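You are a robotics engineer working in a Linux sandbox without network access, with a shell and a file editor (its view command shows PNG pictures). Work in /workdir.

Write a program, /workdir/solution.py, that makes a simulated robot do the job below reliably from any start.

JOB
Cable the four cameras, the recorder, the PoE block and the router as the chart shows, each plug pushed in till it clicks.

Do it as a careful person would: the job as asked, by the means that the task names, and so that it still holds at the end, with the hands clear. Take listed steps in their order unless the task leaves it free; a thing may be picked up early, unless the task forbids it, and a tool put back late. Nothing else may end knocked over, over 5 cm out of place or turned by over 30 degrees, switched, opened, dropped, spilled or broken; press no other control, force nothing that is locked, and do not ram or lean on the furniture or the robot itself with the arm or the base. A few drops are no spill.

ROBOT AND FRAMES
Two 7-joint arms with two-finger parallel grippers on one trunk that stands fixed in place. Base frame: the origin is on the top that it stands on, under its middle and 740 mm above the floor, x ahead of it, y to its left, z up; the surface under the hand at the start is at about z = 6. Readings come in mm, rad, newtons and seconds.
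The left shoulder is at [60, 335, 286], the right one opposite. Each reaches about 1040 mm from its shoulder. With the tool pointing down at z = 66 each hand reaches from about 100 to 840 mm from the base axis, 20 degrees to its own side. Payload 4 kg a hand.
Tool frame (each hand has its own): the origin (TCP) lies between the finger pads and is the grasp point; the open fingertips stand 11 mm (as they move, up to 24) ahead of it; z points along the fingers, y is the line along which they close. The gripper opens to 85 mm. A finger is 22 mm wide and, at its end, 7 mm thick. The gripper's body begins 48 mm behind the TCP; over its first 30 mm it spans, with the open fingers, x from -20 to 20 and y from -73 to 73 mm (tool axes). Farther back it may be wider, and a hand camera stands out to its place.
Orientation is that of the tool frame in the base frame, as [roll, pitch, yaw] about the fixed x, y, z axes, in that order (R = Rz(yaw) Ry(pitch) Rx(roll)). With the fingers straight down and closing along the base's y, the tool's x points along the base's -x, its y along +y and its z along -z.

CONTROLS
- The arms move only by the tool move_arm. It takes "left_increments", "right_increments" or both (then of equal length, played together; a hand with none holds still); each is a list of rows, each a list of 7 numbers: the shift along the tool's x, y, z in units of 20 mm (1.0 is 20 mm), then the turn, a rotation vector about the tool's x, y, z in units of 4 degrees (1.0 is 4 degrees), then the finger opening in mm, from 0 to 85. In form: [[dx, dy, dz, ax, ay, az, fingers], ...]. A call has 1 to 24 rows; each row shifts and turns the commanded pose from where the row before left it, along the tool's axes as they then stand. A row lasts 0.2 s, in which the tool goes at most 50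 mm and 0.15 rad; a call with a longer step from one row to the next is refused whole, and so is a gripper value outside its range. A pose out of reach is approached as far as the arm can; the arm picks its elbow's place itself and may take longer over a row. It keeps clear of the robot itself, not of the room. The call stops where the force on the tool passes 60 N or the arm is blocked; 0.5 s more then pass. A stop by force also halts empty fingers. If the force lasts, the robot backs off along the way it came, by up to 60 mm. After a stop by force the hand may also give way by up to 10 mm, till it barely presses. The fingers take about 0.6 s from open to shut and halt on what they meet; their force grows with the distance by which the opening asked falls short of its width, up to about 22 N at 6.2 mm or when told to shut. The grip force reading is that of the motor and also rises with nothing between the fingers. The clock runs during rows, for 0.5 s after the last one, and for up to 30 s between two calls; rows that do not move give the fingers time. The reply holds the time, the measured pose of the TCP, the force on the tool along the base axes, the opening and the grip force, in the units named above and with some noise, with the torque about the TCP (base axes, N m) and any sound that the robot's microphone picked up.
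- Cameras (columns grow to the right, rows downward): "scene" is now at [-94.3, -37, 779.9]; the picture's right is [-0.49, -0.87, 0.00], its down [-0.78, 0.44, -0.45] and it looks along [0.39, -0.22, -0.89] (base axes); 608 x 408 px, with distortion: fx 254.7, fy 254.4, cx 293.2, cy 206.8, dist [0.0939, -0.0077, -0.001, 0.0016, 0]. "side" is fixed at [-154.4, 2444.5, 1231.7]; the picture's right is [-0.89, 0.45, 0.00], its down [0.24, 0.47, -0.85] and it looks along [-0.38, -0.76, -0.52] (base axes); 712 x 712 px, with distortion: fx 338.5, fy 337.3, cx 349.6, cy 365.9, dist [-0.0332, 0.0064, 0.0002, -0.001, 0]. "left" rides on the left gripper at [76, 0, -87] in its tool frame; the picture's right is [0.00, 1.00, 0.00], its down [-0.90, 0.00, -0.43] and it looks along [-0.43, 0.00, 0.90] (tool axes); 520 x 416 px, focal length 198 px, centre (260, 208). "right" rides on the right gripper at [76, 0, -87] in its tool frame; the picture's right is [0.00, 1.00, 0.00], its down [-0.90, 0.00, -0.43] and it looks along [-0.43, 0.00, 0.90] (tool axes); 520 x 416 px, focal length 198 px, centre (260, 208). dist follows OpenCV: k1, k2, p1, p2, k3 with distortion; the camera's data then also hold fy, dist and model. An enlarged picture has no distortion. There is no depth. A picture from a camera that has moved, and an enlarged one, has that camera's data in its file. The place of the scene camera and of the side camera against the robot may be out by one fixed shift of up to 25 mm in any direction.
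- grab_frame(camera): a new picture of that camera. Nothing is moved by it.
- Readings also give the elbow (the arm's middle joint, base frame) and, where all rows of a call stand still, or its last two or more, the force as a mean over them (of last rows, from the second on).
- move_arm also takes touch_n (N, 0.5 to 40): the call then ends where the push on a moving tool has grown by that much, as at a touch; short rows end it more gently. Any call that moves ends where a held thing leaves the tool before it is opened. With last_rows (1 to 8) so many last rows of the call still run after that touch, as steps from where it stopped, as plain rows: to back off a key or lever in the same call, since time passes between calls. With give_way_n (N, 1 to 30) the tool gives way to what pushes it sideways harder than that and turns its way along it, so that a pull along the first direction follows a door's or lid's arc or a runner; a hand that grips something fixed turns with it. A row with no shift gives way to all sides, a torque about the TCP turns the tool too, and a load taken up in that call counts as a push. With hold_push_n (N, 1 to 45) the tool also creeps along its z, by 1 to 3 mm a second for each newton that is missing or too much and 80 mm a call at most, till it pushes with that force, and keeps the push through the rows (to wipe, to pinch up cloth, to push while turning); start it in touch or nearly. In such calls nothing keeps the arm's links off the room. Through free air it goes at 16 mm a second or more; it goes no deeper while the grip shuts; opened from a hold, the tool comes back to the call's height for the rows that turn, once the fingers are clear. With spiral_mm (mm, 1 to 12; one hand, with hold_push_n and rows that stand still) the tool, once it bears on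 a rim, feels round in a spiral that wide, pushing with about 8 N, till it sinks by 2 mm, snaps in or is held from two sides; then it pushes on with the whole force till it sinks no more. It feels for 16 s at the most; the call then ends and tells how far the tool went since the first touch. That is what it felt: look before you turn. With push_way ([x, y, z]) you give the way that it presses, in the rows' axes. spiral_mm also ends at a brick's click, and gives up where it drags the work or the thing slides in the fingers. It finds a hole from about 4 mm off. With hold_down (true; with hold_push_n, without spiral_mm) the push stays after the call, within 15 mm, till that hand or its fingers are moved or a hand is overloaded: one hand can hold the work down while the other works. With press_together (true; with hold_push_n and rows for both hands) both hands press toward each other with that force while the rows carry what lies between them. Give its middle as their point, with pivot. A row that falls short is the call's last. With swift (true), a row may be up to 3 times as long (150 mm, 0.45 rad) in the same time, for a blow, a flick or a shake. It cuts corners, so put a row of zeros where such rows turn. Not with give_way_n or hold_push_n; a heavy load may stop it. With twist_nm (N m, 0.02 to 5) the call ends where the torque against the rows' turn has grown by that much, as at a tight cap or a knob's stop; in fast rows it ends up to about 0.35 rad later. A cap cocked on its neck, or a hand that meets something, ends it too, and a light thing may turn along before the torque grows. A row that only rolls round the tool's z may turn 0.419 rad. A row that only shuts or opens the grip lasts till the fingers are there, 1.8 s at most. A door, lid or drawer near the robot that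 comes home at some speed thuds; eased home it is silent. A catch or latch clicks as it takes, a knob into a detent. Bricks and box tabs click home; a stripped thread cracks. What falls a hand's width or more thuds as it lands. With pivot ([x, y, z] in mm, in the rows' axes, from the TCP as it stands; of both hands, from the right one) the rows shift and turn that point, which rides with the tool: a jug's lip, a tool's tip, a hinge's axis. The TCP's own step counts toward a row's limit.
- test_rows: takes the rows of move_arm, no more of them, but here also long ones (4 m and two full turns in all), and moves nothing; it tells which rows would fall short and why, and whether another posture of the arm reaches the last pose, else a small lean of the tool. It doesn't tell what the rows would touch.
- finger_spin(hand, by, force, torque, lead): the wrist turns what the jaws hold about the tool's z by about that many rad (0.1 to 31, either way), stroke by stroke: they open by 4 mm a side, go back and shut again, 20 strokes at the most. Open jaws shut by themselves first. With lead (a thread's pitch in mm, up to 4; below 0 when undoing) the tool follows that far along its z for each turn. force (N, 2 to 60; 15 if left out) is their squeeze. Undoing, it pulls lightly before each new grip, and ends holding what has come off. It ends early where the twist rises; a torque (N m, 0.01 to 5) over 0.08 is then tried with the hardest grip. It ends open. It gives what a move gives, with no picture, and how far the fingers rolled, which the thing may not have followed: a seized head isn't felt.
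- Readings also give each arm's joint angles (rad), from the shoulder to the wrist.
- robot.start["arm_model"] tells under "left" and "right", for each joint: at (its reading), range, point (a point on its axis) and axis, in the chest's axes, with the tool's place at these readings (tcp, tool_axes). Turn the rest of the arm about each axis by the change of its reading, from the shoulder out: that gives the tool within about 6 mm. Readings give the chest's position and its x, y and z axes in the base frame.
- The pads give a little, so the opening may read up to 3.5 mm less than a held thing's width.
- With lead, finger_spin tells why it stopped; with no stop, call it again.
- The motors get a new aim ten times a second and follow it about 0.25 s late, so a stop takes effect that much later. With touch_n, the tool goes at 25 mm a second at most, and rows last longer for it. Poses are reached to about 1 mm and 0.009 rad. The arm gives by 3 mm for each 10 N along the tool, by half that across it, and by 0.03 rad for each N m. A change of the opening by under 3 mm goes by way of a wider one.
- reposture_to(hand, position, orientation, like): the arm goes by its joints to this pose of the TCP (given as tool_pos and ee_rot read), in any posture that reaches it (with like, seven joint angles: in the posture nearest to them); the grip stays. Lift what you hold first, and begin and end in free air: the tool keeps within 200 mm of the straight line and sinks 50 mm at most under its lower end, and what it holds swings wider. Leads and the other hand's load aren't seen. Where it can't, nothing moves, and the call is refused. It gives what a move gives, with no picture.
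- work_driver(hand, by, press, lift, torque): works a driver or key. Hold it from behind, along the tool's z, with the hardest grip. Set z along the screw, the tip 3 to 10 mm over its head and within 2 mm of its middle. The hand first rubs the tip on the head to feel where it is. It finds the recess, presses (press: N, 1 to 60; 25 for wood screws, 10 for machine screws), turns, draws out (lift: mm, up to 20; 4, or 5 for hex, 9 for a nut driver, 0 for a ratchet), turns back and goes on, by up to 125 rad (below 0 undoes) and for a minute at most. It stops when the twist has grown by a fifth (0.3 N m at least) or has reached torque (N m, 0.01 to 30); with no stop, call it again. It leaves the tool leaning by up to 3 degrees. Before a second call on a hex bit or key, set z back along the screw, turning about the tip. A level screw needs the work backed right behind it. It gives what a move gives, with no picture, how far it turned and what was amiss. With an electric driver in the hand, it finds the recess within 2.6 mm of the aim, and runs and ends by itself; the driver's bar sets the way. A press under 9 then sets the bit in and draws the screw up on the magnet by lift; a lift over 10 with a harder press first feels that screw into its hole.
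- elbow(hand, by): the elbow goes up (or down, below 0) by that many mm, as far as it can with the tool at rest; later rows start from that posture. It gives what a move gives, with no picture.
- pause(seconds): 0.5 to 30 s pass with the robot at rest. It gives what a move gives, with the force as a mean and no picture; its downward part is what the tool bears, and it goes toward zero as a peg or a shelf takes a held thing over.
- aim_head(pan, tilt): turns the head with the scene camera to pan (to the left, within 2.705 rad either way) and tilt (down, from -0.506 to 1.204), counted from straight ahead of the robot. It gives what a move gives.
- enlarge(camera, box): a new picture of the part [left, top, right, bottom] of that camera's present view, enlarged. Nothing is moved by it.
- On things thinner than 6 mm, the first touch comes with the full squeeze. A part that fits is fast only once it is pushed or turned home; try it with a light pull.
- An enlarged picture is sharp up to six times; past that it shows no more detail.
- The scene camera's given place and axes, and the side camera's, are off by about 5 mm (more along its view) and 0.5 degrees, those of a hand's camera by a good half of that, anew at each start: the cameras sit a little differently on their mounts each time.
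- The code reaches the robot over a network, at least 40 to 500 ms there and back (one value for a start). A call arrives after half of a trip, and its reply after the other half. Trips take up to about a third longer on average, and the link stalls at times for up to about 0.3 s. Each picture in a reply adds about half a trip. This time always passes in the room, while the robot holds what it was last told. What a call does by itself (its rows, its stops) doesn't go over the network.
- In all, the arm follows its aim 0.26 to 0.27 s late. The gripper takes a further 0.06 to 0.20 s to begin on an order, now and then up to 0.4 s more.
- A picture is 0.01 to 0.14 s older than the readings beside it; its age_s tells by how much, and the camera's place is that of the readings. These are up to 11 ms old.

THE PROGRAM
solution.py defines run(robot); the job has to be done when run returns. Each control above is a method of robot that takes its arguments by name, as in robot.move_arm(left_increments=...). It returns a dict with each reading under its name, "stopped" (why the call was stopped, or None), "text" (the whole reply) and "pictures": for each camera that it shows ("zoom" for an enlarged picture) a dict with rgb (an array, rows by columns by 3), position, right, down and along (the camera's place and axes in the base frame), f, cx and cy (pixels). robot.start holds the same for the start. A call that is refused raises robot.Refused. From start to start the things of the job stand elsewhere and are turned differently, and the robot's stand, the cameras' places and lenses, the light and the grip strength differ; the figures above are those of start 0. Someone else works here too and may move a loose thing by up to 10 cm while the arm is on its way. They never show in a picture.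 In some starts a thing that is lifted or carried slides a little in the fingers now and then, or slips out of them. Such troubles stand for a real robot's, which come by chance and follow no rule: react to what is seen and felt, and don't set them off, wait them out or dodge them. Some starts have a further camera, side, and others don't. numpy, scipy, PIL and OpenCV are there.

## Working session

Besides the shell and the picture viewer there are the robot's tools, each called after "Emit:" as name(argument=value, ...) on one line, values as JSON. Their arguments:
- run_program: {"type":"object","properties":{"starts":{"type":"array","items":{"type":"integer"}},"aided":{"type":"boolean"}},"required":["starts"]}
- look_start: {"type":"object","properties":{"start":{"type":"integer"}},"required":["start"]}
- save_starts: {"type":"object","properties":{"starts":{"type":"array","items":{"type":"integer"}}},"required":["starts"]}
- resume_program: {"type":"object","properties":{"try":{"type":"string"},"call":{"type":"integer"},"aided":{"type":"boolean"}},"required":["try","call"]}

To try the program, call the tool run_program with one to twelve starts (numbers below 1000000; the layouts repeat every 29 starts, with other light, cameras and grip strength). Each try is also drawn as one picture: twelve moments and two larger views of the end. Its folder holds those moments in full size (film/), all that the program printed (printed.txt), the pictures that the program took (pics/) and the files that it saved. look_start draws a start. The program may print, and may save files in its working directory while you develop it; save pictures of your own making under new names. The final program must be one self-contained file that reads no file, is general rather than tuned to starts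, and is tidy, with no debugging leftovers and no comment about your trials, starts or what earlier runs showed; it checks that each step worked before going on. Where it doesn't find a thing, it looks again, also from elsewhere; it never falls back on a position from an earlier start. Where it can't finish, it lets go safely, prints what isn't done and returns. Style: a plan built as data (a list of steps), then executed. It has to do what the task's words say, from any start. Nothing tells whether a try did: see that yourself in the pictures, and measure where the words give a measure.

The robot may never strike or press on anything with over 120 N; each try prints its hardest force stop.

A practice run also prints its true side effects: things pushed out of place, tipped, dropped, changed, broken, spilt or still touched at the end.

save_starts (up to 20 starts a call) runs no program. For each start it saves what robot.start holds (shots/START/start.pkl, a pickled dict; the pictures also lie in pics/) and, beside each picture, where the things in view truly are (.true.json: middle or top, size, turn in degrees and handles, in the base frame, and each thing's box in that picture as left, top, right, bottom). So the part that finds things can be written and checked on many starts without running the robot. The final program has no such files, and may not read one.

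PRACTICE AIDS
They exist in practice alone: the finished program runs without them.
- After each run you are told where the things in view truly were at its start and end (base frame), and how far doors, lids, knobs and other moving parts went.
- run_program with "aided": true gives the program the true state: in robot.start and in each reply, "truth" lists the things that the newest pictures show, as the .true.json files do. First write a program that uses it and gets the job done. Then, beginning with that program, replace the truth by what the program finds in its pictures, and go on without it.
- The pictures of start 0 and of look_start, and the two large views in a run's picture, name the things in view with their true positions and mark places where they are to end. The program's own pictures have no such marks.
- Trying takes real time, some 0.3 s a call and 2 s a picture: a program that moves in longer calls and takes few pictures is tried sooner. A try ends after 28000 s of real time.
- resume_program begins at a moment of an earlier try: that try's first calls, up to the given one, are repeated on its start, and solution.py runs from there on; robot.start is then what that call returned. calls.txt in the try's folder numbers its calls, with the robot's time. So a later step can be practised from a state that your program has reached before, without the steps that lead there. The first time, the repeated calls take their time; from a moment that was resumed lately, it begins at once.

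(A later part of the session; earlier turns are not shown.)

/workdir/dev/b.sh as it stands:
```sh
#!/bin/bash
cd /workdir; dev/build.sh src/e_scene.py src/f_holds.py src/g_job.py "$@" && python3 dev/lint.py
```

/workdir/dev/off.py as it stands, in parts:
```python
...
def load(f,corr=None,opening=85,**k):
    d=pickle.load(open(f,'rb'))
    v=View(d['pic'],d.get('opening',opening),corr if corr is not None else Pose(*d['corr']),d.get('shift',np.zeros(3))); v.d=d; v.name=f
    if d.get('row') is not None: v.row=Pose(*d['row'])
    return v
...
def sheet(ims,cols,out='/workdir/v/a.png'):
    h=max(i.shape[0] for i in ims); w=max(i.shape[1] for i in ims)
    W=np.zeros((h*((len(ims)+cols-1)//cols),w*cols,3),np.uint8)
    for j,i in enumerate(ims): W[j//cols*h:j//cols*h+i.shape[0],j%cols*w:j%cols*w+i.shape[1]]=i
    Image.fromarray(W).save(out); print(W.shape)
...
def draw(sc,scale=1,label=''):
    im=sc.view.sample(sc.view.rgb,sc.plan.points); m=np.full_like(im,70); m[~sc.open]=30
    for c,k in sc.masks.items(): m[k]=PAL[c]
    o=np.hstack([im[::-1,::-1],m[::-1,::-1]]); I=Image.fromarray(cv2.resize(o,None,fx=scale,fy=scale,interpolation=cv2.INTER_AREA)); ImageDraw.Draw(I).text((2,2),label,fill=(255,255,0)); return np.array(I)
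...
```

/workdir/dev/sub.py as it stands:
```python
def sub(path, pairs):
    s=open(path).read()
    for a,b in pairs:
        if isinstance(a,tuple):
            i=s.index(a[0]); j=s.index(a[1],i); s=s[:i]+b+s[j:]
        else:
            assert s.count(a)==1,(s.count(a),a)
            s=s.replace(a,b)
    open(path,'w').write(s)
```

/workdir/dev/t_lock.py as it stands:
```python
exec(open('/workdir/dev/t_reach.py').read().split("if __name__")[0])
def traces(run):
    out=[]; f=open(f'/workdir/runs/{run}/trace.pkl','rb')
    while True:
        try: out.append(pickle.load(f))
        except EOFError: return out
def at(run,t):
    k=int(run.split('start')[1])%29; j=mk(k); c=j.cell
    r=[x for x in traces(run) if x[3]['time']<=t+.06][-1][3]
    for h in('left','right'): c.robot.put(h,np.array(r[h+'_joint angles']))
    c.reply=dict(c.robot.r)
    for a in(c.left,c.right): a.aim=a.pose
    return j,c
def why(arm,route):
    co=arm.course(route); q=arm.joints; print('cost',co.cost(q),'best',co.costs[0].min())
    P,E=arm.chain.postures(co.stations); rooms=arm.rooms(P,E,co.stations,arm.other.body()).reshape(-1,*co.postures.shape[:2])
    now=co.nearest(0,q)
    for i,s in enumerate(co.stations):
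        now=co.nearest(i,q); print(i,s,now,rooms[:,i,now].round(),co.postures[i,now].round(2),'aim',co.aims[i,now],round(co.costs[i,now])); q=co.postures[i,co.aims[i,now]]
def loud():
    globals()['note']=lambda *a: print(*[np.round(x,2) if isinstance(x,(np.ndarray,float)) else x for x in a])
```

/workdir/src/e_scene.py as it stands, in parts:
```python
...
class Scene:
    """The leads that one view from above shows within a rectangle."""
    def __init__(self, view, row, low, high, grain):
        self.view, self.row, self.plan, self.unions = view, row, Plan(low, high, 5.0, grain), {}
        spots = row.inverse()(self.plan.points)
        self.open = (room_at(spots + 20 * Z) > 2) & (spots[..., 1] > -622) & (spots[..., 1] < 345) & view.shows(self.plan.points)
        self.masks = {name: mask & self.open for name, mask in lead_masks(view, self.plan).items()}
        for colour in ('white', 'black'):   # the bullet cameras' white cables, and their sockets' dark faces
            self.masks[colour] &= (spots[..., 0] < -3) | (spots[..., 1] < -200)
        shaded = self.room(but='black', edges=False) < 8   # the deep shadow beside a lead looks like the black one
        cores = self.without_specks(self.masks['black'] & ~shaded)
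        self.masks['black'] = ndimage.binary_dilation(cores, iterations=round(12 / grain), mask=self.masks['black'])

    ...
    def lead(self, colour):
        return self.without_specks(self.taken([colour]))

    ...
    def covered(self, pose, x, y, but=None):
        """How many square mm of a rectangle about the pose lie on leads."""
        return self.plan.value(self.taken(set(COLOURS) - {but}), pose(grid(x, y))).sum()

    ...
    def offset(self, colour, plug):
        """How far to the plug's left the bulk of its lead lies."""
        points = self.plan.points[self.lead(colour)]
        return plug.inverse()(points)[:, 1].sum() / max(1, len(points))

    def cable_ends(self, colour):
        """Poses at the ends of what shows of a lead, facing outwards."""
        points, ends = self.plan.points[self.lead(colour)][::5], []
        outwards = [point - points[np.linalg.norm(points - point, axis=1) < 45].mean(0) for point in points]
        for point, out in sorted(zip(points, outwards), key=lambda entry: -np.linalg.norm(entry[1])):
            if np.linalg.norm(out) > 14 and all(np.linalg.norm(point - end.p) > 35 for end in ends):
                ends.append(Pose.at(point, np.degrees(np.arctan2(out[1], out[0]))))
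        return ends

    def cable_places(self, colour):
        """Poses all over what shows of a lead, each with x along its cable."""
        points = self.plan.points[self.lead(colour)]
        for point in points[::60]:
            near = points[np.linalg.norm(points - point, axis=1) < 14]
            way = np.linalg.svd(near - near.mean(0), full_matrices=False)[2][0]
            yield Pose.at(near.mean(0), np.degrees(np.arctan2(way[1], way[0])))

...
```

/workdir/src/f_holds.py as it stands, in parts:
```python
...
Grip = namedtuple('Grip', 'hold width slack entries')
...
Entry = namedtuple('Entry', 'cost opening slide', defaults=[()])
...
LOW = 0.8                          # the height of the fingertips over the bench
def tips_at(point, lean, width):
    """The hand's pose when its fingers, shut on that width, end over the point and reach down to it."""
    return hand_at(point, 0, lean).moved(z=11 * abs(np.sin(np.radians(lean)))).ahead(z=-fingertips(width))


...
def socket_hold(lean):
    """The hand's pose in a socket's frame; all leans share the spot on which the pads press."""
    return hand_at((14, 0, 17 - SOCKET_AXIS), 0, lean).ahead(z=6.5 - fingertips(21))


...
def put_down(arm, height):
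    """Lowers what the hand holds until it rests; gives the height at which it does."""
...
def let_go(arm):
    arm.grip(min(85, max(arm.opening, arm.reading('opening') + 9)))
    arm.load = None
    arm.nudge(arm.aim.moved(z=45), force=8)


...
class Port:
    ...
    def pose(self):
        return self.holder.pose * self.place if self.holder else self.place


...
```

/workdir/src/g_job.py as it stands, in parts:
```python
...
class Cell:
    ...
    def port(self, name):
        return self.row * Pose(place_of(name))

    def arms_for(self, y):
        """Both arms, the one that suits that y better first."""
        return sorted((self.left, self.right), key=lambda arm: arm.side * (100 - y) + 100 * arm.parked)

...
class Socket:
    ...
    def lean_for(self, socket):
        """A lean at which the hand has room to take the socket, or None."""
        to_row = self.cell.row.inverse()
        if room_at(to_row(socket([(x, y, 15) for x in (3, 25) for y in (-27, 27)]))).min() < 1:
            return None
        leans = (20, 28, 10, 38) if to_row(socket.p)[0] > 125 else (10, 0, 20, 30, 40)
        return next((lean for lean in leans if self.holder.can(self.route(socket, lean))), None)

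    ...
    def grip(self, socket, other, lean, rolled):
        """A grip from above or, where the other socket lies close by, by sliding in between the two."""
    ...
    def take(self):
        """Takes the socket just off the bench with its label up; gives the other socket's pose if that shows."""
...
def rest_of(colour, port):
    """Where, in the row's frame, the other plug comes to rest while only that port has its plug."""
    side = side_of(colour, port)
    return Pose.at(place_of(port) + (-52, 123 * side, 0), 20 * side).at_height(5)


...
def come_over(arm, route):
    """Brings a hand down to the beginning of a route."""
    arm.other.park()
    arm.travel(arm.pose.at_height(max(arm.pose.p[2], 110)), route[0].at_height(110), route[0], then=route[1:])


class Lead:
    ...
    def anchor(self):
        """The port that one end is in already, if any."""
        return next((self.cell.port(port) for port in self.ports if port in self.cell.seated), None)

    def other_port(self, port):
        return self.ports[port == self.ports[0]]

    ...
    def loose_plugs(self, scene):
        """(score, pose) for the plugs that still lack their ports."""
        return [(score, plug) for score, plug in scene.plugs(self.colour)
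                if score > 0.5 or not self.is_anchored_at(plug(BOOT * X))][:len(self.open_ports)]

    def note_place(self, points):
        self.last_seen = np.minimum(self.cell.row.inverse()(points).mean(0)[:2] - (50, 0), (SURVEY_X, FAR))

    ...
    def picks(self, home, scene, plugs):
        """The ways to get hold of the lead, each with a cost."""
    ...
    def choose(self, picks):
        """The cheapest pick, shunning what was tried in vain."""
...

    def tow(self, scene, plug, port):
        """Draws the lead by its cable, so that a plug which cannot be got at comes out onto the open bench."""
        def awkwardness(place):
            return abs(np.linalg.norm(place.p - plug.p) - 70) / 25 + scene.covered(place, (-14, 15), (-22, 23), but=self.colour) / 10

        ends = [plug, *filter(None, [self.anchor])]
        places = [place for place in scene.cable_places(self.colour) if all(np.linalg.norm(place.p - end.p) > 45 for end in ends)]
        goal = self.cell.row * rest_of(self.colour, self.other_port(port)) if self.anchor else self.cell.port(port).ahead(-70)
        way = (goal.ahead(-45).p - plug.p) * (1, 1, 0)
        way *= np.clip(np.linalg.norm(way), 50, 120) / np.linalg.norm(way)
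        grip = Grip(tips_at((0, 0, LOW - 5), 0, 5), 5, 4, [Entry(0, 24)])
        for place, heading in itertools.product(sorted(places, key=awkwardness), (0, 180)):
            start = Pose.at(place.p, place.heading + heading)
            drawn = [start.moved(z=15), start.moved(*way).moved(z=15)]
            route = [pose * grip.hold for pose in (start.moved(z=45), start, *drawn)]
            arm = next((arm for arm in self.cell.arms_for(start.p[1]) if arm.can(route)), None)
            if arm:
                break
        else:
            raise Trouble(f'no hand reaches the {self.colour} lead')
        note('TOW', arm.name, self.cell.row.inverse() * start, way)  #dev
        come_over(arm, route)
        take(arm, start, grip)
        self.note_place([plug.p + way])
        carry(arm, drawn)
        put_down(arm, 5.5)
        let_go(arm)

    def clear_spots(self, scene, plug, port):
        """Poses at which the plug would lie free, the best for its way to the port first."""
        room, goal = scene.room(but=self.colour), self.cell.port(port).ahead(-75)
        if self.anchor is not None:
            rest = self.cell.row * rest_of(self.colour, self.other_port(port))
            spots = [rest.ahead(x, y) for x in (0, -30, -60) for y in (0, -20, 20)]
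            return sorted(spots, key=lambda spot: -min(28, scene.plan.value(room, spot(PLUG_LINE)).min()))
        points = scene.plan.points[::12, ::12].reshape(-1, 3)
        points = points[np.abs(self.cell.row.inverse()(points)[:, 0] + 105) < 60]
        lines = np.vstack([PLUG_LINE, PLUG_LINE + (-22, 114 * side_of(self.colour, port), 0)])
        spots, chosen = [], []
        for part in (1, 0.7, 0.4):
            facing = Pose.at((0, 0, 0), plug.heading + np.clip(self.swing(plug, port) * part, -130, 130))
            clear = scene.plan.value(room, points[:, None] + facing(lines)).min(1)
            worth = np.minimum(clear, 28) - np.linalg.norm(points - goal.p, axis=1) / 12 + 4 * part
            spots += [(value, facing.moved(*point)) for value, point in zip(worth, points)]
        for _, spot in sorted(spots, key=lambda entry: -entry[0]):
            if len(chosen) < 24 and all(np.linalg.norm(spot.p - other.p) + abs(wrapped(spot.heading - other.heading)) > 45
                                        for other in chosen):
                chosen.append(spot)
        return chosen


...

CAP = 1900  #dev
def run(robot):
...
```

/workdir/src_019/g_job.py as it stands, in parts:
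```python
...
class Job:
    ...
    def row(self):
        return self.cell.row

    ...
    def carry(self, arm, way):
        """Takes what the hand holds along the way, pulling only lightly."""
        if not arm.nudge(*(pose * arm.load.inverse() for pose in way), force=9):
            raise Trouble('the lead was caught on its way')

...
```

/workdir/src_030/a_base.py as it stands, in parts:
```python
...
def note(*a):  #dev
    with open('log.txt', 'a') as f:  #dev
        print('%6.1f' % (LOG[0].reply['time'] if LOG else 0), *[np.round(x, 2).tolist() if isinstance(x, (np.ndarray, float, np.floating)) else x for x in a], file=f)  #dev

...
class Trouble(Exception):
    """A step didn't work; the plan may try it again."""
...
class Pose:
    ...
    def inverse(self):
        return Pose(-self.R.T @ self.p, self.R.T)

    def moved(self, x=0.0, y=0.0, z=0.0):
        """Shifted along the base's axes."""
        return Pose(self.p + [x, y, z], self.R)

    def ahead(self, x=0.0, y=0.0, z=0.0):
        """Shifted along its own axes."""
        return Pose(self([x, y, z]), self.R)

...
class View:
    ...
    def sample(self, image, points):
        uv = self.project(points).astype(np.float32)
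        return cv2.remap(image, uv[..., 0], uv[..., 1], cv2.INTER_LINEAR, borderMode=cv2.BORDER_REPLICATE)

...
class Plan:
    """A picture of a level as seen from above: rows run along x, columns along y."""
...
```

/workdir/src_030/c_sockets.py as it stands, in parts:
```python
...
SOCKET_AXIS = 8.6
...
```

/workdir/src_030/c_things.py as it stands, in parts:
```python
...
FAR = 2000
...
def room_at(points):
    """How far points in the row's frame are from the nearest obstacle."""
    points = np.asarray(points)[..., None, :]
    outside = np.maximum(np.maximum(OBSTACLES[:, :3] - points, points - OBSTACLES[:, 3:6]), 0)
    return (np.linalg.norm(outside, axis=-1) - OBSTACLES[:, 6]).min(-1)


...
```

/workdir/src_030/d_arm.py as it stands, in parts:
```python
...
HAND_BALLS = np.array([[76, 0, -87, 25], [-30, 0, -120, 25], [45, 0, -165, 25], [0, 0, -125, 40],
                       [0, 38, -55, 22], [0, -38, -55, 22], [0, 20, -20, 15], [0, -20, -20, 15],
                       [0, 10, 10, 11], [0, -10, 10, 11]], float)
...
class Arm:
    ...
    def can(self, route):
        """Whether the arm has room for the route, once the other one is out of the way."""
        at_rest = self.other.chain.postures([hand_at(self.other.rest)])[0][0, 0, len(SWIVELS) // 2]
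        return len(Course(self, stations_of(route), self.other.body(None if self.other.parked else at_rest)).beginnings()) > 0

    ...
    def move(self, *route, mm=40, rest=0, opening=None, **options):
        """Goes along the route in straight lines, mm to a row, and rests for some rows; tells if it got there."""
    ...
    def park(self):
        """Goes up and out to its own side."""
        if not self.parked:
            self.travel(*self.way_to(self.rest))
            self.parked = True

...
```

```bash
cd /workdir; grep -B4 "no hand reaches" runs/030_start17/log.txt | head -6| cut -c1-150; grep -B4 "no hand reaches" runs/030_start19/log.txt | head -6 | cut -c1-150; cat dev/fake.py | head -70
```

```text
1318.8    steered right [2.34, 0.58, 2.71, 2.22, -0.23, 1.46, -2.68] [-0.15, 0.06, -0.02, 0.01, -0.04, 0.04, 0.14]
1318.8 #103 survey
1318.8 plugs pink [(0.6, <-214.8 -284.4 5.0 | 114.3 -0.0 0.0>)]
1318.8 pick 7.02 camera D <-214.6 -284.6 5.0 | 114.6 -0.0 0.0> boot None
1318.8 TROUBLE no hand reaches the pink plug
--
1242.9    steered left [-0.01, -0.07, 0.0, 1.82, 0.0, 1.39, 2.3] [-0.09, 0.0, -0.08, -0.0, -0.0, 0.0, 0.01]
1247.1 #94 survey
1247.1 plugs orange [(0.61, <19.1 29.5 3.3 | -3.2 -0.0 0.0>)]
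1247.1 pick 6.11 camera C <19.1 29.5 3.3 | -3.2 -0.0 0.0> boot None
1247.1 TROUBLE no hand reaches the orange plug
--
exec(open('/workdir/dev/off.py').read())
ROWS={k:(364 if k in(6,10,12,13,17,21) else 414, -48 if k in(6,16) else 3 if k in(1,4,5,17,20) else 103 if k in(11,13,15,21,24) else 154 if k in (9,19,23) else 53) for k in range(29)}
def follow_lim(c,q,goal):
    points,axes,tool=c.forward(q)
    for step in (*tool.towards(goal,10,2),goal,goal):
        J=np.vstack([np.cross(axes,points[7]-points[:7]).T/1000,axes.T])
        miss=np.append((step.p-tool.p)/1000,Rotation.from_matrix(step.R@tool.R.T).as_rotvec())
        free=np.ones(7)
        for _ in range(3):
            Jf=J*free; dq=Jf.T@np.linalg.solve(Jf@Jf.T+1e-4*np.eye(6),miss)
            bad=((q+dq>c.high)|(q+dq<c.low))&(free>0)
            if not bad.any(): break
            free[bad]=0
        q=np.clip(q+dq,c.low,c.high); points,axes,tool=c.forward(q)
    return q
class Fake:
    class Refused(Exception): pass
    def __init__(s,k):
        s.start=dict(pickle.load(open(f'/workdir/shots/{k}/start.pkl','rb'))); s.r=dict(s.start); s.r['stopped']=None
        s.ch={h:Chain(s.start['arm_model'][h],np.array(s.start['chest position'])) for h in('left','right')}
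        for h in s.ch: s.put(h,np.array(s.r[h+'_joint angles']))
        s.rep=0; s.calls=0
    def put(s,h,q):
        t=s.ch[h].forward(q)[2]; s.r[h+'_joint angles']=q; s.r[h+'_tool_pos']=t.p; s.r[h+'_ee_rot']=Rotation.from_matrix(t.R).as_euler('xyz')
    def move_arm(s,**a):
        for h in s.ch:
            if h+'_increments' in a:
                q=s.r[h+'_joint angles']; t=s.ch[h].forward(q)[2]; route=[]
                for r in a[h+'_increments']:
                    t=t*Pose(np.array(r[:3])*20,Rotation.from_rotvec(np.radians(np.array(r[3:6])*4)).as_matrix()); route.append(t); s.r['time']+=.2
                for g in route: q=follow_lim(s.ch[h],q,g)
                s.r['time']+=.8; s.calls+=1
                s.put(h,q)
        return dict(s.r)
    def reposture_to(s,hand,position,orientation,like):
        s.r['time']+=3+3*np.abs(np.array(like)-s.r[hand+'_joint angles']).max(); s.rep+=1
        s.put(hand,s.ch[hand].follow(np.array(like),Pose(position,Rotation.from_euler('xyz',orientation).as_matrix()))); return dict(s.r)
class FCell:
    def __init__(s,k):
        s.robot=Fake(k); s.reply=dict(s.robot.r); s.row=Pose.at((*ROWS[k],0))
        s.left,s.right=Arm(s,'left'),Arm(s,'right'); s.left.other,s.right.other=s.right,s.left
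    def call(s,c,**a):
        s.reply=getattr(s.robot,c)(**a); return s.reply
```

```bash
cd /workdir; cat > dev/t_tow.py <<'E'
exec(open('/workdir/dev/t_lock.py').read())
def keep(*a,**k): pass
def scene_of(c,f):
    v=load(f); m=v.tool.p*(1,1,0)-(45,0,0); c.row=v.row
    return Scene(v,v.row,m[:2]-(190,250),m[:2]+(190,250),1.0)
ims=[]
for run,t,n,col,seated in (('030_start17',1318.8,103,'pink',set()),('030_start19',1247.1,94,'orange',{'recorder PoE 3'})):
    j,c=at(run,t); c.seated|=seated; sc=scene_of(c,f'/workdir/runs/{run}/{n:03d}_survey.pkl'); lead=j.leads[col]
    c.robot.r.update({h+'_contact_force':np.zeros(3) for h in('left','right')}); c.reply=dict(c.robot.r)
    loud(); t0=time.process_time()
    p=lead.choose(lead.picks(sc,sc,lead.loose_plugs(sc)))
    globals()['take']=lambda arm,thing,grip: (arm.move(thing*grip.hold), setattr(arm,'load',arm.pose.inverse()*thing))
    try: lead.tow(sc,p.plug,p.port)
    except Trouble as e: print(e)
    print(time.process_time()-t0); ims.append(draw(sc,1.2))
sheet(ims,1)
j,c=at('030_start23',335.2); so=c.sockets['camera C']
for x,y,h in ((42.4,128.8,-15),(45,131.5,-18),(62,151,-35),(58.7,149.5,-33),(42,137,-15),(30,45,10),(60,50,20),(100,50,30),(120,125,-30),(30,150,-25)):
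    print(x,y,h,so.lean_for(c.row*Pose.at((x,y,SOCKET_AXIS),h)))
E
python3 dev/t_tow.py
```

```text
pick 6.0 camera D <-214.8 -284.3 5.0 | 114.3 -0.0 0.0> boot None
no hand reaches the pink lead
1.9465187829999997
pick 16 camera C <25.0 26.9 3.3 | -13.8 -0.0 0.0> end None
TOW left <53.5 95.5 3.3 | -18.7 -0.0 0.0> [-118.82   16.75    0.  ]
   travel right <370.0 -330.0 380.0 | 180.0 -0.0 180.0> cost 3.3
   travel left <468.5 248.2 70.3 | 161.3 -0.0 180.0> cost 2.63
   steered left [-0.4   0.17 -1.09  1.82  0.16  1.25  2.41] [-0. -0. -0.  0. -0. -0.  0.]
1.7569032919999996
(912, 1200, 3)
42.4 128.8 -15 None
45 131.5 -18 None
62 151 -35 None
58.7 149.5 -33 None
42 137 -15 None
30 45 10 None
60 50 20 10
100 50 30 10
120 125 -30 10
30 150 -25 None
```

View /workdir/v/a.png

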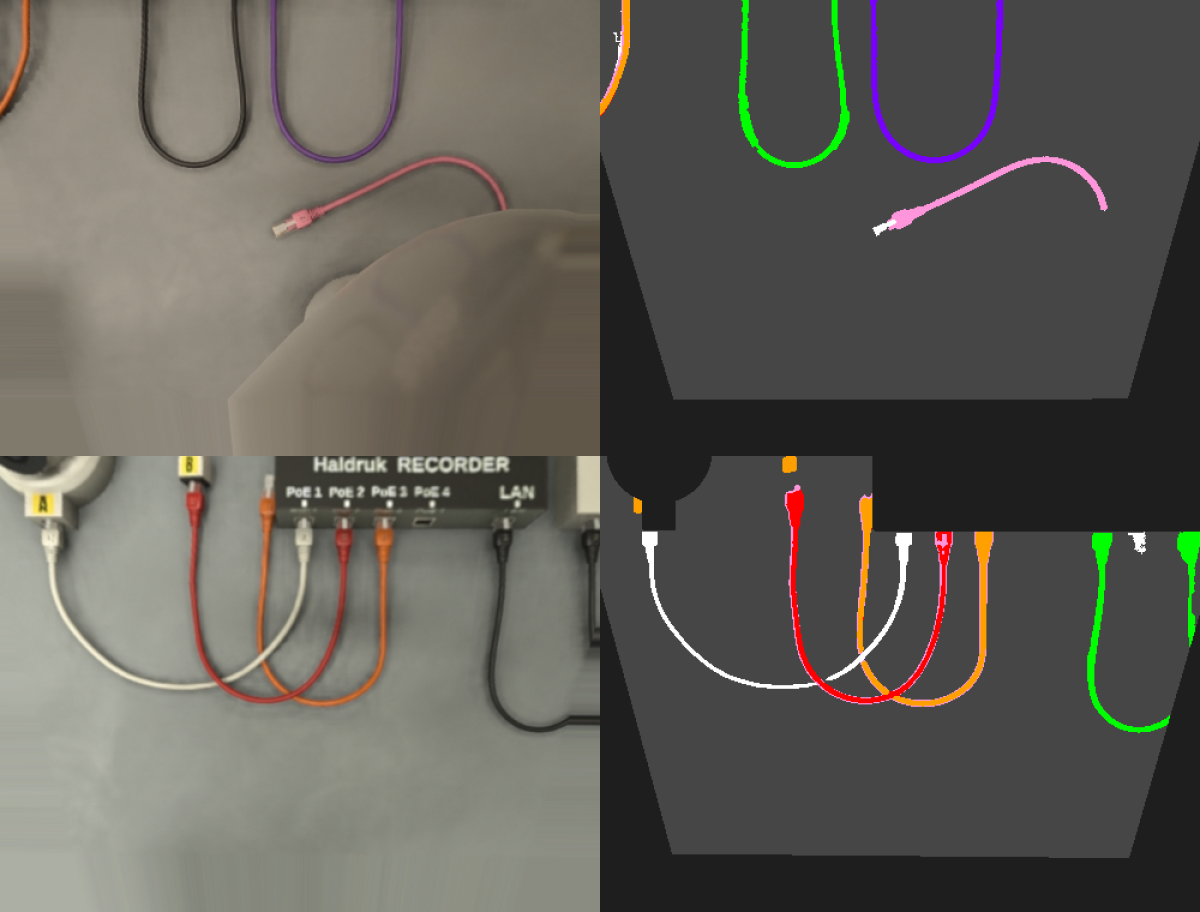

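```bash
cd /workdir; cat > /tmp/e2.py <<'E'
exec(open('dev/sub.py').read())
sub('src/e_scene.py',[
("        for colour in ('white', 'black'):   # the bullet cameras' white cables, and their sockets' dark faces\n            self.masks[colour] &= (spots[..., 0] < -3) | (spots[..., 1] < -200)\n",
 "        self.plain = (spots[..., 0] < -3) | (spots[..., 1] < -200)   # elsewhere lie white cables, dark sockets and labels\n        for colour in ('white', 'black'):\n            self.masks[colour] &= self.plain\n"),
("points, ends = self.plan.points[self.lead(colour)][::5], []","points, ends = self.plan.points[self.lead(colour) & self.plain][::5], []"),
("        points = self.plan.points[self.lead(colour)]\n        for point in points[::60]:","        points = self.plan.points[self.lead(colour) & self.plain]\n        for point in points[::60]:"),
])
sub('src/g_job.py',[
('''        grip = Grip(tips_at((0, 0, LOW - 5), 0, 5), 5, 4, [Entry(0, 24)])
        for place, heading in itertools.product(sorted(places, key=awkwardness), (0, 180)):
            start = Pose.at(place.p, place.heading + heading)
''','''        for lean, place, heading in itertools.product((0, -28, 28, -42), sorted(places, key=awkwardness), (0, 180)):
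            start, grip = Pose.at(place.p, place.heading + heading), Grip(tips_at((0, 0, LOW - 5), lean, 5), 5, 4, [Entry(0, 24)])
'''),
])
E
python3 /tmp/e2.py; cat >> dev/t_tow.py <<'E'
for x,y,h in ((42.4,128.8,-15),(30,45,10),(62,151,-35)):
  s=c.row*Pose.at((x,y,SOCKET_AXIS),h); print(room_at(c.row.inverse()(s([(x, y, 15) for x in (3, 25) for y in (-27, 27)]))))
  for lean in (-20,0,10,30,40):
    print(lean,(room_at(c.row.inverse()((s*socket_hold(lean))(HAND_BALLS[:,:3])))-HAND_BALLS[:,3]).round())
E
python3 dev/t_tow.py
```

```text
pick 6.0 camera D <-214.8 -284.3 5.0 | 114.3 -0.0 0.0> boot None
TOW left <-169.0 -382.7 5.0 | 109.9 -0.0 0.0> [  45.26 -111.14    0.  ]
   travel right <370.0 -330.0 380.0 | -135.0 -0.0 180.0> cost 4.61
   steered right [ 1.88  0.34  2.28  1.85 -0.26  1.52 -2.14] [ 0.  0.  0.  0.  0. -0.  0.]
   steered right [ 1.68  0.45  2.23  1.85 -0.35  1.58 -1.98] [ 0.  0.  0.  0.  0. -0.  0.]
   travel left <192.3 -369.0 72.6 | -70.0 -28.0 180.0> cost 10043.8
   NO WAY BEYOND left
   DRIFT left [137.95 346.4  -89.62 155.25]
the left arm has no room for its way
2.3189766460000003
pick 16 camera C <-4.0 30.9 3.3 | -3.7 -0.0 0.0> end None
TOW right <-50.9 -66.2 3.3 | 0.1 -0.0 0.0> [-90.28  12.82   0.  ]
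   travel left <350.0 480.0 380.0 | -90.0 -0.0 180.0> cost 1.57
   steered left [ 0.56  0.06 -0.    1.85 -0.    1.24  2.58] [-0.  0.  0. -0.  0. -0.  0.]
   steered left [-0.01 -0.07  0.    1.82 -0.    1.39  2.3 ] [-0.  0.  0. -0.  0. -0.  0.]
   travel right <363.9 86.7 70.3 | -180.0 -0.0 180.0> cost 9.85
   steered right [-1.77 -0.39 -1.34  1.67  2.76 -1.56  0.45] [ 0.  0.  0.  0.  0. -0.  0.]
   steered right [-1.67 -0.35 -1.66  1.78  2.79 -1.34  0.08] [ 0.  0.  0.  0.  0.  0. -0.]
   steered right [-1.87 -0.56 -2.37  1.71  2.7  -1.05 -0.35] [ 0.  0.  0.  0.  0.  0. -0.]
1.4537965480000006
(912, 1200, 3)
42.4 128.8 -15 None
45 131.5 -18 None
62 151 -35 None
58.7 149.5 -33 None
42 137 -15 None
30 45 10 None
60 50 20 10
100 50 30 10
120 125 -30 10
30 150 -25 None
[23.6  9.2 23.6 13.9]
-20 [ 57.  23. 101.  36.   4.  50.  14.  37.  13.  13.]
0 [ 60.  70. 105.  54.  -4.  58.  11.  39.  13.  13.]
10 [ 64.  68. 106.  52.  -6.  60.  10.  39.  13.  13.]
30 [ 44.  66. 111.  54.  -4.  58.  10.  34.  12.  12.]
40 [ 23.  67. 103.  56.  -1.  50.   9.  30.  11.  11.]
[ 0.  23.6  0.  23.6]
-20 [ 75.  33. 111.  47.  56.  21.  31.  -3.  13.   3.]
0 [ 61.  81. 133.  79.  55.  25.  30.  -2.  13.   3.]
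10 [ 55.  93. 125.  77.  53.  24.  29.  -3.  13.   2.]
30 [ 44.  85. 114.  62.  44.  16.  26.  -8.  12.   2.]
40 [ 23.  77. 103.  56.  39.   8.  24. -12.  11.   2.]
[23.6  -6.12 23.6  13.62]
-20 [35. 16. 90. 27. 16. 54. 11. 35.  3. 13.]
0 [25. 57. 88. 44. -4. 42. -0. 28.  1. 13.]
10 [ 24.  59.  82.  35. -14.  37.  -6.  25.   1.  13.]
30 [ 23.  43.  77.  23. -34.  30. -15.  19.  -1.  12.]
40 [ 11.  38.  78.  21. -40.  28. -18.  16.  -2.  11.]
```

```bash
cd /workdir; awk '$1>=935' runs/030_start17/log.txt | grep -E "survey|plugs|pick|RELAY|SEATED" | head -24 | cut -c1-170; python3 - <<'E'
exec(open('/workdir/dev/off.py').read())
fs=sorted(glob.glob('/workdir/runs/030_start17/*_survey.pkl'))
sel=[fs[0]]+[f for f in fs if 78<=int(f.split('/')[-1][:3])<=103]
ims=[]
for f in sel:
    v=load(f); pl=Plan(v.row.p[:2]+(-330,-620),v.row.p[:2]+(30,-100),5,1.4)
    I=Image.fromarray(v.sample(v.rgb,pl.points)[::-1,::-1]); ImageDraw.Draw(I).text((2,2),f[-14:-11],fill=(255,255,0)); ims.append(np.array(I))
sheet(ims,3)
E
```

```text
 942.0 #77 survey
 942.0 plugs purple [(0.64, <-92.7 -148.5 5.0 | -10.1 -0.0 0.0>)]
 945.7 #78 survey
 945.7 plugs purple [(0.7, <-92.5 -147.6 5.0 | -9.5 -0.0 0.0>)]
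 945.7 pick 0.0 PoE block uplink <-92.5 -147.6 5.0 | -9.5 -0.0 0.0> boot ('right', 0)
1020.5 SEATED purple PoE block uplink
1022.9 #83 survey
1022.9 plugs purple [(0.67, <-55.6 -227.9 5.0 | 25.1 -0.0 0.0>)]
1022.9 pick 0.0 router 2 <-55.6 -227.9 5.0 | 25.1 -0.0 0.0> boot ('right', -10)
1056.0 SEATED purple router 2
1058.3 #88 survey
1058.3 plugs black [(0.55, <-167.2 -402.8 5.0 | 3.5 -0.0 0.0>)]
1076.3 #89 survey
1076.3 plugs black [(0.68, <-167.5 -403.1 5.0 | 3.0 -0.0 0.0>), (0.67, <-163.0 -494.7 5.0 | 3.4 -0.0 0.0>)]
1076.3 pick 6.0 recorder LAN <-167.5 -403.1 5.0 | 3.0 -0.0 0.0> boot None
1097.0 RELAY right 13 -25.0 to <-71.1 -184.9 5.0 | -0.0 -0.0 0.0> recorder LAN
1185.7 #92 survey
1185.7 plugs black [(0.74, <-82.9 -302.6 5.0 | -13.4 -0.0 0.0>), (0.73, <-71.6 -185.1 5.0 | -2.3 -0.0 0.0>)]
1185.7 pick 0.5 router 1 <-82.9 -302.6 5.0 | -13.4 -0.0 0.0> boot ('right', -10)
1252.3 SEATED black router 1
1254.7 #97 survey
1254.7 plugs black [(0.72, <-54.2 -101.4 5.0 | 23.6 -0.0 0.0>)]
1254.7 pick 0.0 recorder LAN <-54.2 -101.4 5.0 | 23.6 -0.0 0.0> boot ('right', 0)
1293.5 SEATED black recorder LAN
(774, 1116, 3)
```

View /workdir/v/a.png

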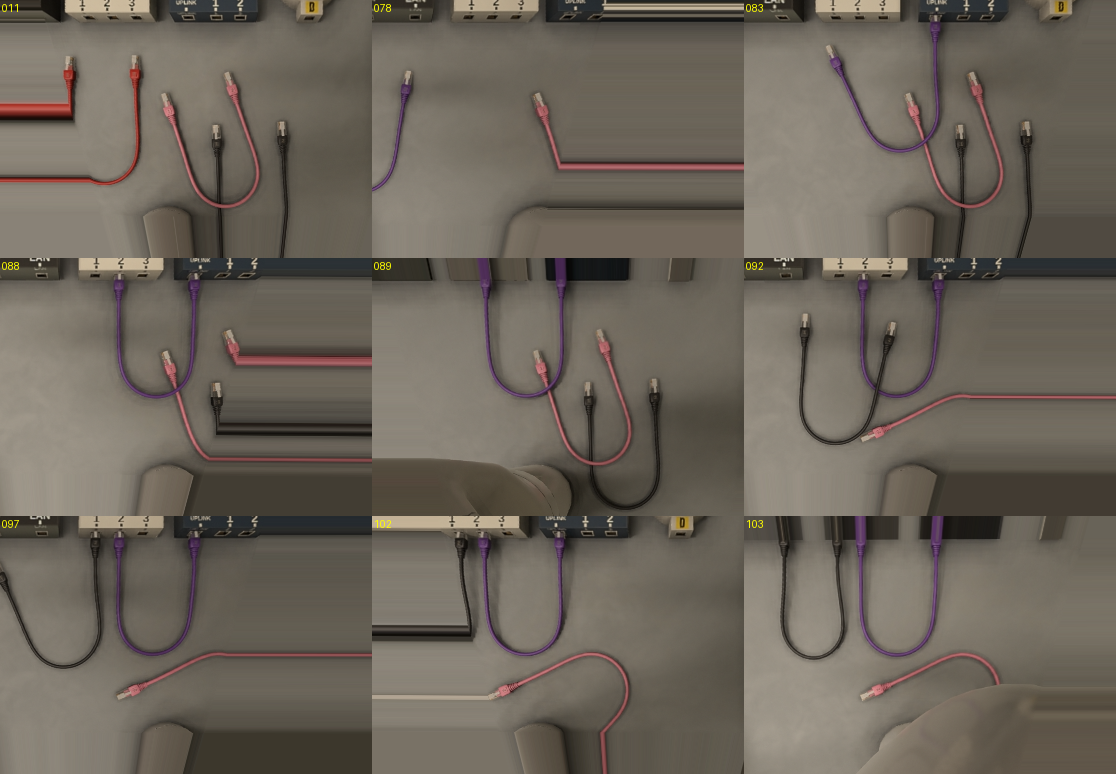

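```bash
cd /workdir; cat > dev/t_tow2.py <<'E'
exec(open('/workdir/dev/t_lock.py').read())
for rest in ((370,-330,380),(480,-330,480),(520,-380,560),(430,-400,650),(560,-250,520)):
  out=[]
  for run,t in (('030_start17',1318.8),('030_start21',1000),('030_start13',1100)):
    j,c=at(run,t); c.robot.r.update({h+'_contact_force':np.zeros(3) for h in('left','right')}); c.reply=dict(c.robot.r)
    c.left.park(); c.right.rest=rest
    try: c.right.park()
    except Trouble as e: out.append(str(e)); continue
    s=''
    for x,y in ((150,-250),(190,-330),(200,-400),(170,-470),(240,-470),(240,-330)):
        n=0
        for h in range(0,180,30):
            ok=False
            for lean,hh in itertools.product((0,-28,28),(0,180)):
                st=Pose.at((x,y,5),h+hh); hold=tips_at((0,0,LOW-5),lean,5)
                if c.left.can([p*hold for p in (st.moved(z=45),st,st.moved(z=15),st.moved(100,0,15))]): ok=True;break
            n+=ok
        s+=str(n)
    out.append(s)
  print(rest,out,flush=True)
j,c=at('030_start17',1318.8); c.robot.r.update({h+'_contact_force':np.zeros(3) for h in('left','right')}); c.reply=dict(c.robot.r); c.left.park(); s=''
for x,y in ((150,-250),(190,-330),(200,-400),(170,-470),(240,-470),(240,-330),(280,-400)):
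    for h in range(0,180,30):
        ok=False
        for lean,hh in itertools.product((0,-28,28,-42,42),(0,180)):
            st=Pose.at((x,y,5),h+hh); hold=tips_at((0,0,LOW-5),lean,5)
            if c.right.can([p*hold for p in (st.moved(z=45),st,st.moved(z=15),st.moved(100,0,15))]): ok=True;break
        s+='+' if ok else '.'
    s+=' '
print(s)
E
python3 dev/t_tow2.py
```

```text
(370, -330, 380) ['562004', '662104', '662104']
(480, -330, 480) ['532116', '532116', '532116']
(520, -380, 560) ['the right hand did not get where it was sent', 'the right arm has no room for its way', 'the right hand did not get where it was sent']
(430, -400, 650) ['the right arm has no room for its way', 'the right arm has no room for its way', 'the right arm has no room for its way']
(560, -250, 520) ['the right hand did not get where it was sent', 'the right hand did not get where it was sent', 'the right hand did not get where it was sent']
++++.+ +++.++ +++.++ ++...+ +++..+ ++++++ ...... 
```

```bash
cd /workdir; cat > /tmp/e3.py <<'E'
exec(open('dev/sub.py').read())
s=open('src/g_job.py').read()
a=s.index('    def tow(self'); b=s.index('    def clear_spots(')
s=s[:a]+'''    def tow(self, scene, plug, port):
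        """Draws the lead by its cable, so that a plug which cannot be got at comes out onto the open bench."""
        def awkwardness(place):
            return abs(np.linalg.norm(place.p - plug.p) - 70) / 25 + scene.covered(place, (-14, 15), (-22, 23), but=self.colour) / 10

        def is_near_plug(place):
            return 45 < np.linalg.norm(place.p - plug.p) < (np.linalg.norm(place.p - self.anchor.p) if self.anchor else FAR)

        places = sorted(filter(is_near_plug, scene.cable_places(self.colour)), key=awkwardness)
        goal = self.cell.row * rest_of(self.colour, self.other_port(port)) if self.anchor else self.cell.port(port).ahead(-70)
        way = (goal.ahead(-45).p - plug.p) * (1, 1, 0)
        way *= np.clip(np.linalg.norm(way), 50, 120) / np.linalg.norm(way)
        for arm, lean, place, heading in itertools.product(self.cell.arms_for(plug.p[1]), (0, -28, 28, -42, 42), places, (0, 180)):
            start, grip = Pose.at(place.p, place.heading + heading), Grip(tips_at((0, 0, LOW - 5), lean, 5), 5, 4, [Entry(0, 24)])
            drawn = [start.moved(z=15), start.moved(*way).moved(z=15)]
            route = [pose * grip.hold for pose in (start.moved(z=45), start, *drawn)]
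            arm.other.park()
            if arm.can(route):
                break
        else:
            raise Trouble(f'no hand reaches the {self.colour} lead')
        note('TOW', arm.name, lean, self.cell.row.inverse() * start, way)  #dev
        come_over(arm, route)
        take(arm, start, grip)
        self.note_place([plug.p + way])
        carry(arm, drawn)
        put_down(arm, 5.5)
        let_go(arm)

'''+s[b:]
s=s.replace("(10, 0, 20, 30, 40)","(10, 0, 20, -20, 40)")
open('src/g_job.py','w').write(s)
E
python3 /tmp/e3.py; python3 dev/t_tow.py | head -40 | cut -c1-150; dev/b.sh
```

```text
pick 6.0 camera D <-214.8 -284.3 5.0 | 114.3 -0.0 0.0> boot None
   travel left <350.0 480.0 380.0 | -90.0 -0.0 180.0> cost 3.54
TOW right -42 <-185.3 -446.6 5.0 | 35.1 -0.0 0.0> [  45.26 -111.14    0.  ]
   travel right <193.4 -434.3 71.3 | -144.8 -42.0 180.0> cost 9.38
   steered right [ 1.95  0.33  2.21  2.33 -0.08  1.22 -2.57] [ 0.    0.    0.01  0.    0.   -0.    0.  ]
4.122758412
pick 16 camera C <-4.0 30.9 3.3 | -3.7 -0.0 0.0> end None
   travel right <370.0 -330.0 380.0 | 180.0 -0.0 180.0> cost 3.3
TOW left -28 <-70.7 35.7 3.3 | -4.1 -0.0 0.0> [-90.28  12.82   0.  ]
   travel left <355.7 187.8 72.6 | 175.9 -28.0 180.0> cost 0.58
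   steered left [ 0.02  0.2  -0.57  1.85  0.06  1.21  2.55] [-0. -0.  0.  0. -0. -0.  0.]
2.035713477
(912, 1200, 3)
42.4 128.8 -15 -20
45 131.5 -18 -20
62 151 -35 None
58.7 149.5 -33 None
42 137 -15 -20
30 45 10 None
60 50 20 10
100 50 30 10
120 125 -30 10
30 150 -25 None
[23.6  9.2 23.6 13.9]
-20 [ 57.  23. 101.  36.   4.  50.  14.  37.  13.  13.]
0 [ 60.  70. 105.  54.  -4.  58.  11.  39.  13.  13.]
10 [ 64.  68. 106.  52.  -6.  60.  10.  39.  13.  13.]
30 [ 44.  66. 111.  54.  -4.  58.  10.  34.  12.  12.]
40 [ 23.  67. 103.  56.  -1.  50.   9.  30.  11.  11.]
[ 0.  23.6  0.  23.6]
-20 [ 75.  33. 111.  47.  56.  21.  31.  -3.  13.   3.]
0 [ 61.  81. 133.  79.  55.  25.  30.  -2.  13.   3.]
10 [ 55.  93. 125.  77.  53.  24.  29.  -3.  13.   2.]
30 [ 44.  85. 114.  62.  44.  16.  26.  -8.  12.   2.]
40 [ 23.  77. 103.  56.  39.   8.  24. -12.  11.   2.]
[23.6  -6.12 23.6  13.62]
-20 [35. 16. 90. 27. 16. 54. 11. 35.  3. 13.]
0 [25. 57. 88. 44. -4. 42. -0. 28.  1. 13.]
10 [ 24.  59.  82.  35. -14.  37.  -6.  25.   1.  13.]
30 [ 23.  43.  77.  23. -34.  30. -15.  19.  -1.  12.]
undefined set()
unused defs set()
unknown self/arm attrs set()
unused globals set()
```

```bash
cd /workdir; sed -i 's/way = (goal.ahead(-45).p - plug.p) \* (1, 1, 0)/way = (goal.ahead(-45).p - plug.p) * (1, 0.4, 0)/; s/^CAP = 1900/CAP = 2100/' src/g_job.py; dev/b.sh; python3 dev/t_kin.py 0 6 2>&1 | tail -4 | cut -c1-200; rm -rf src_031; cp -r src src_031
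```

```text
undefined set()
unused defs set()
unknown self/arm attrs set()
unused globals set()
0 (414, 53) red:r-10 | steer 79 flip 4 aloft 0 wall 10 robot s 866 cpu 44
6 (364, -48) bla:r-10 pin:r-10 pin:r-10 pur:r-10 pur:r-10 pur1:(r-25) pur:r-10 | steer 87 flip 5 aloft 0 wall 26 robot s 845 cpu 41
```

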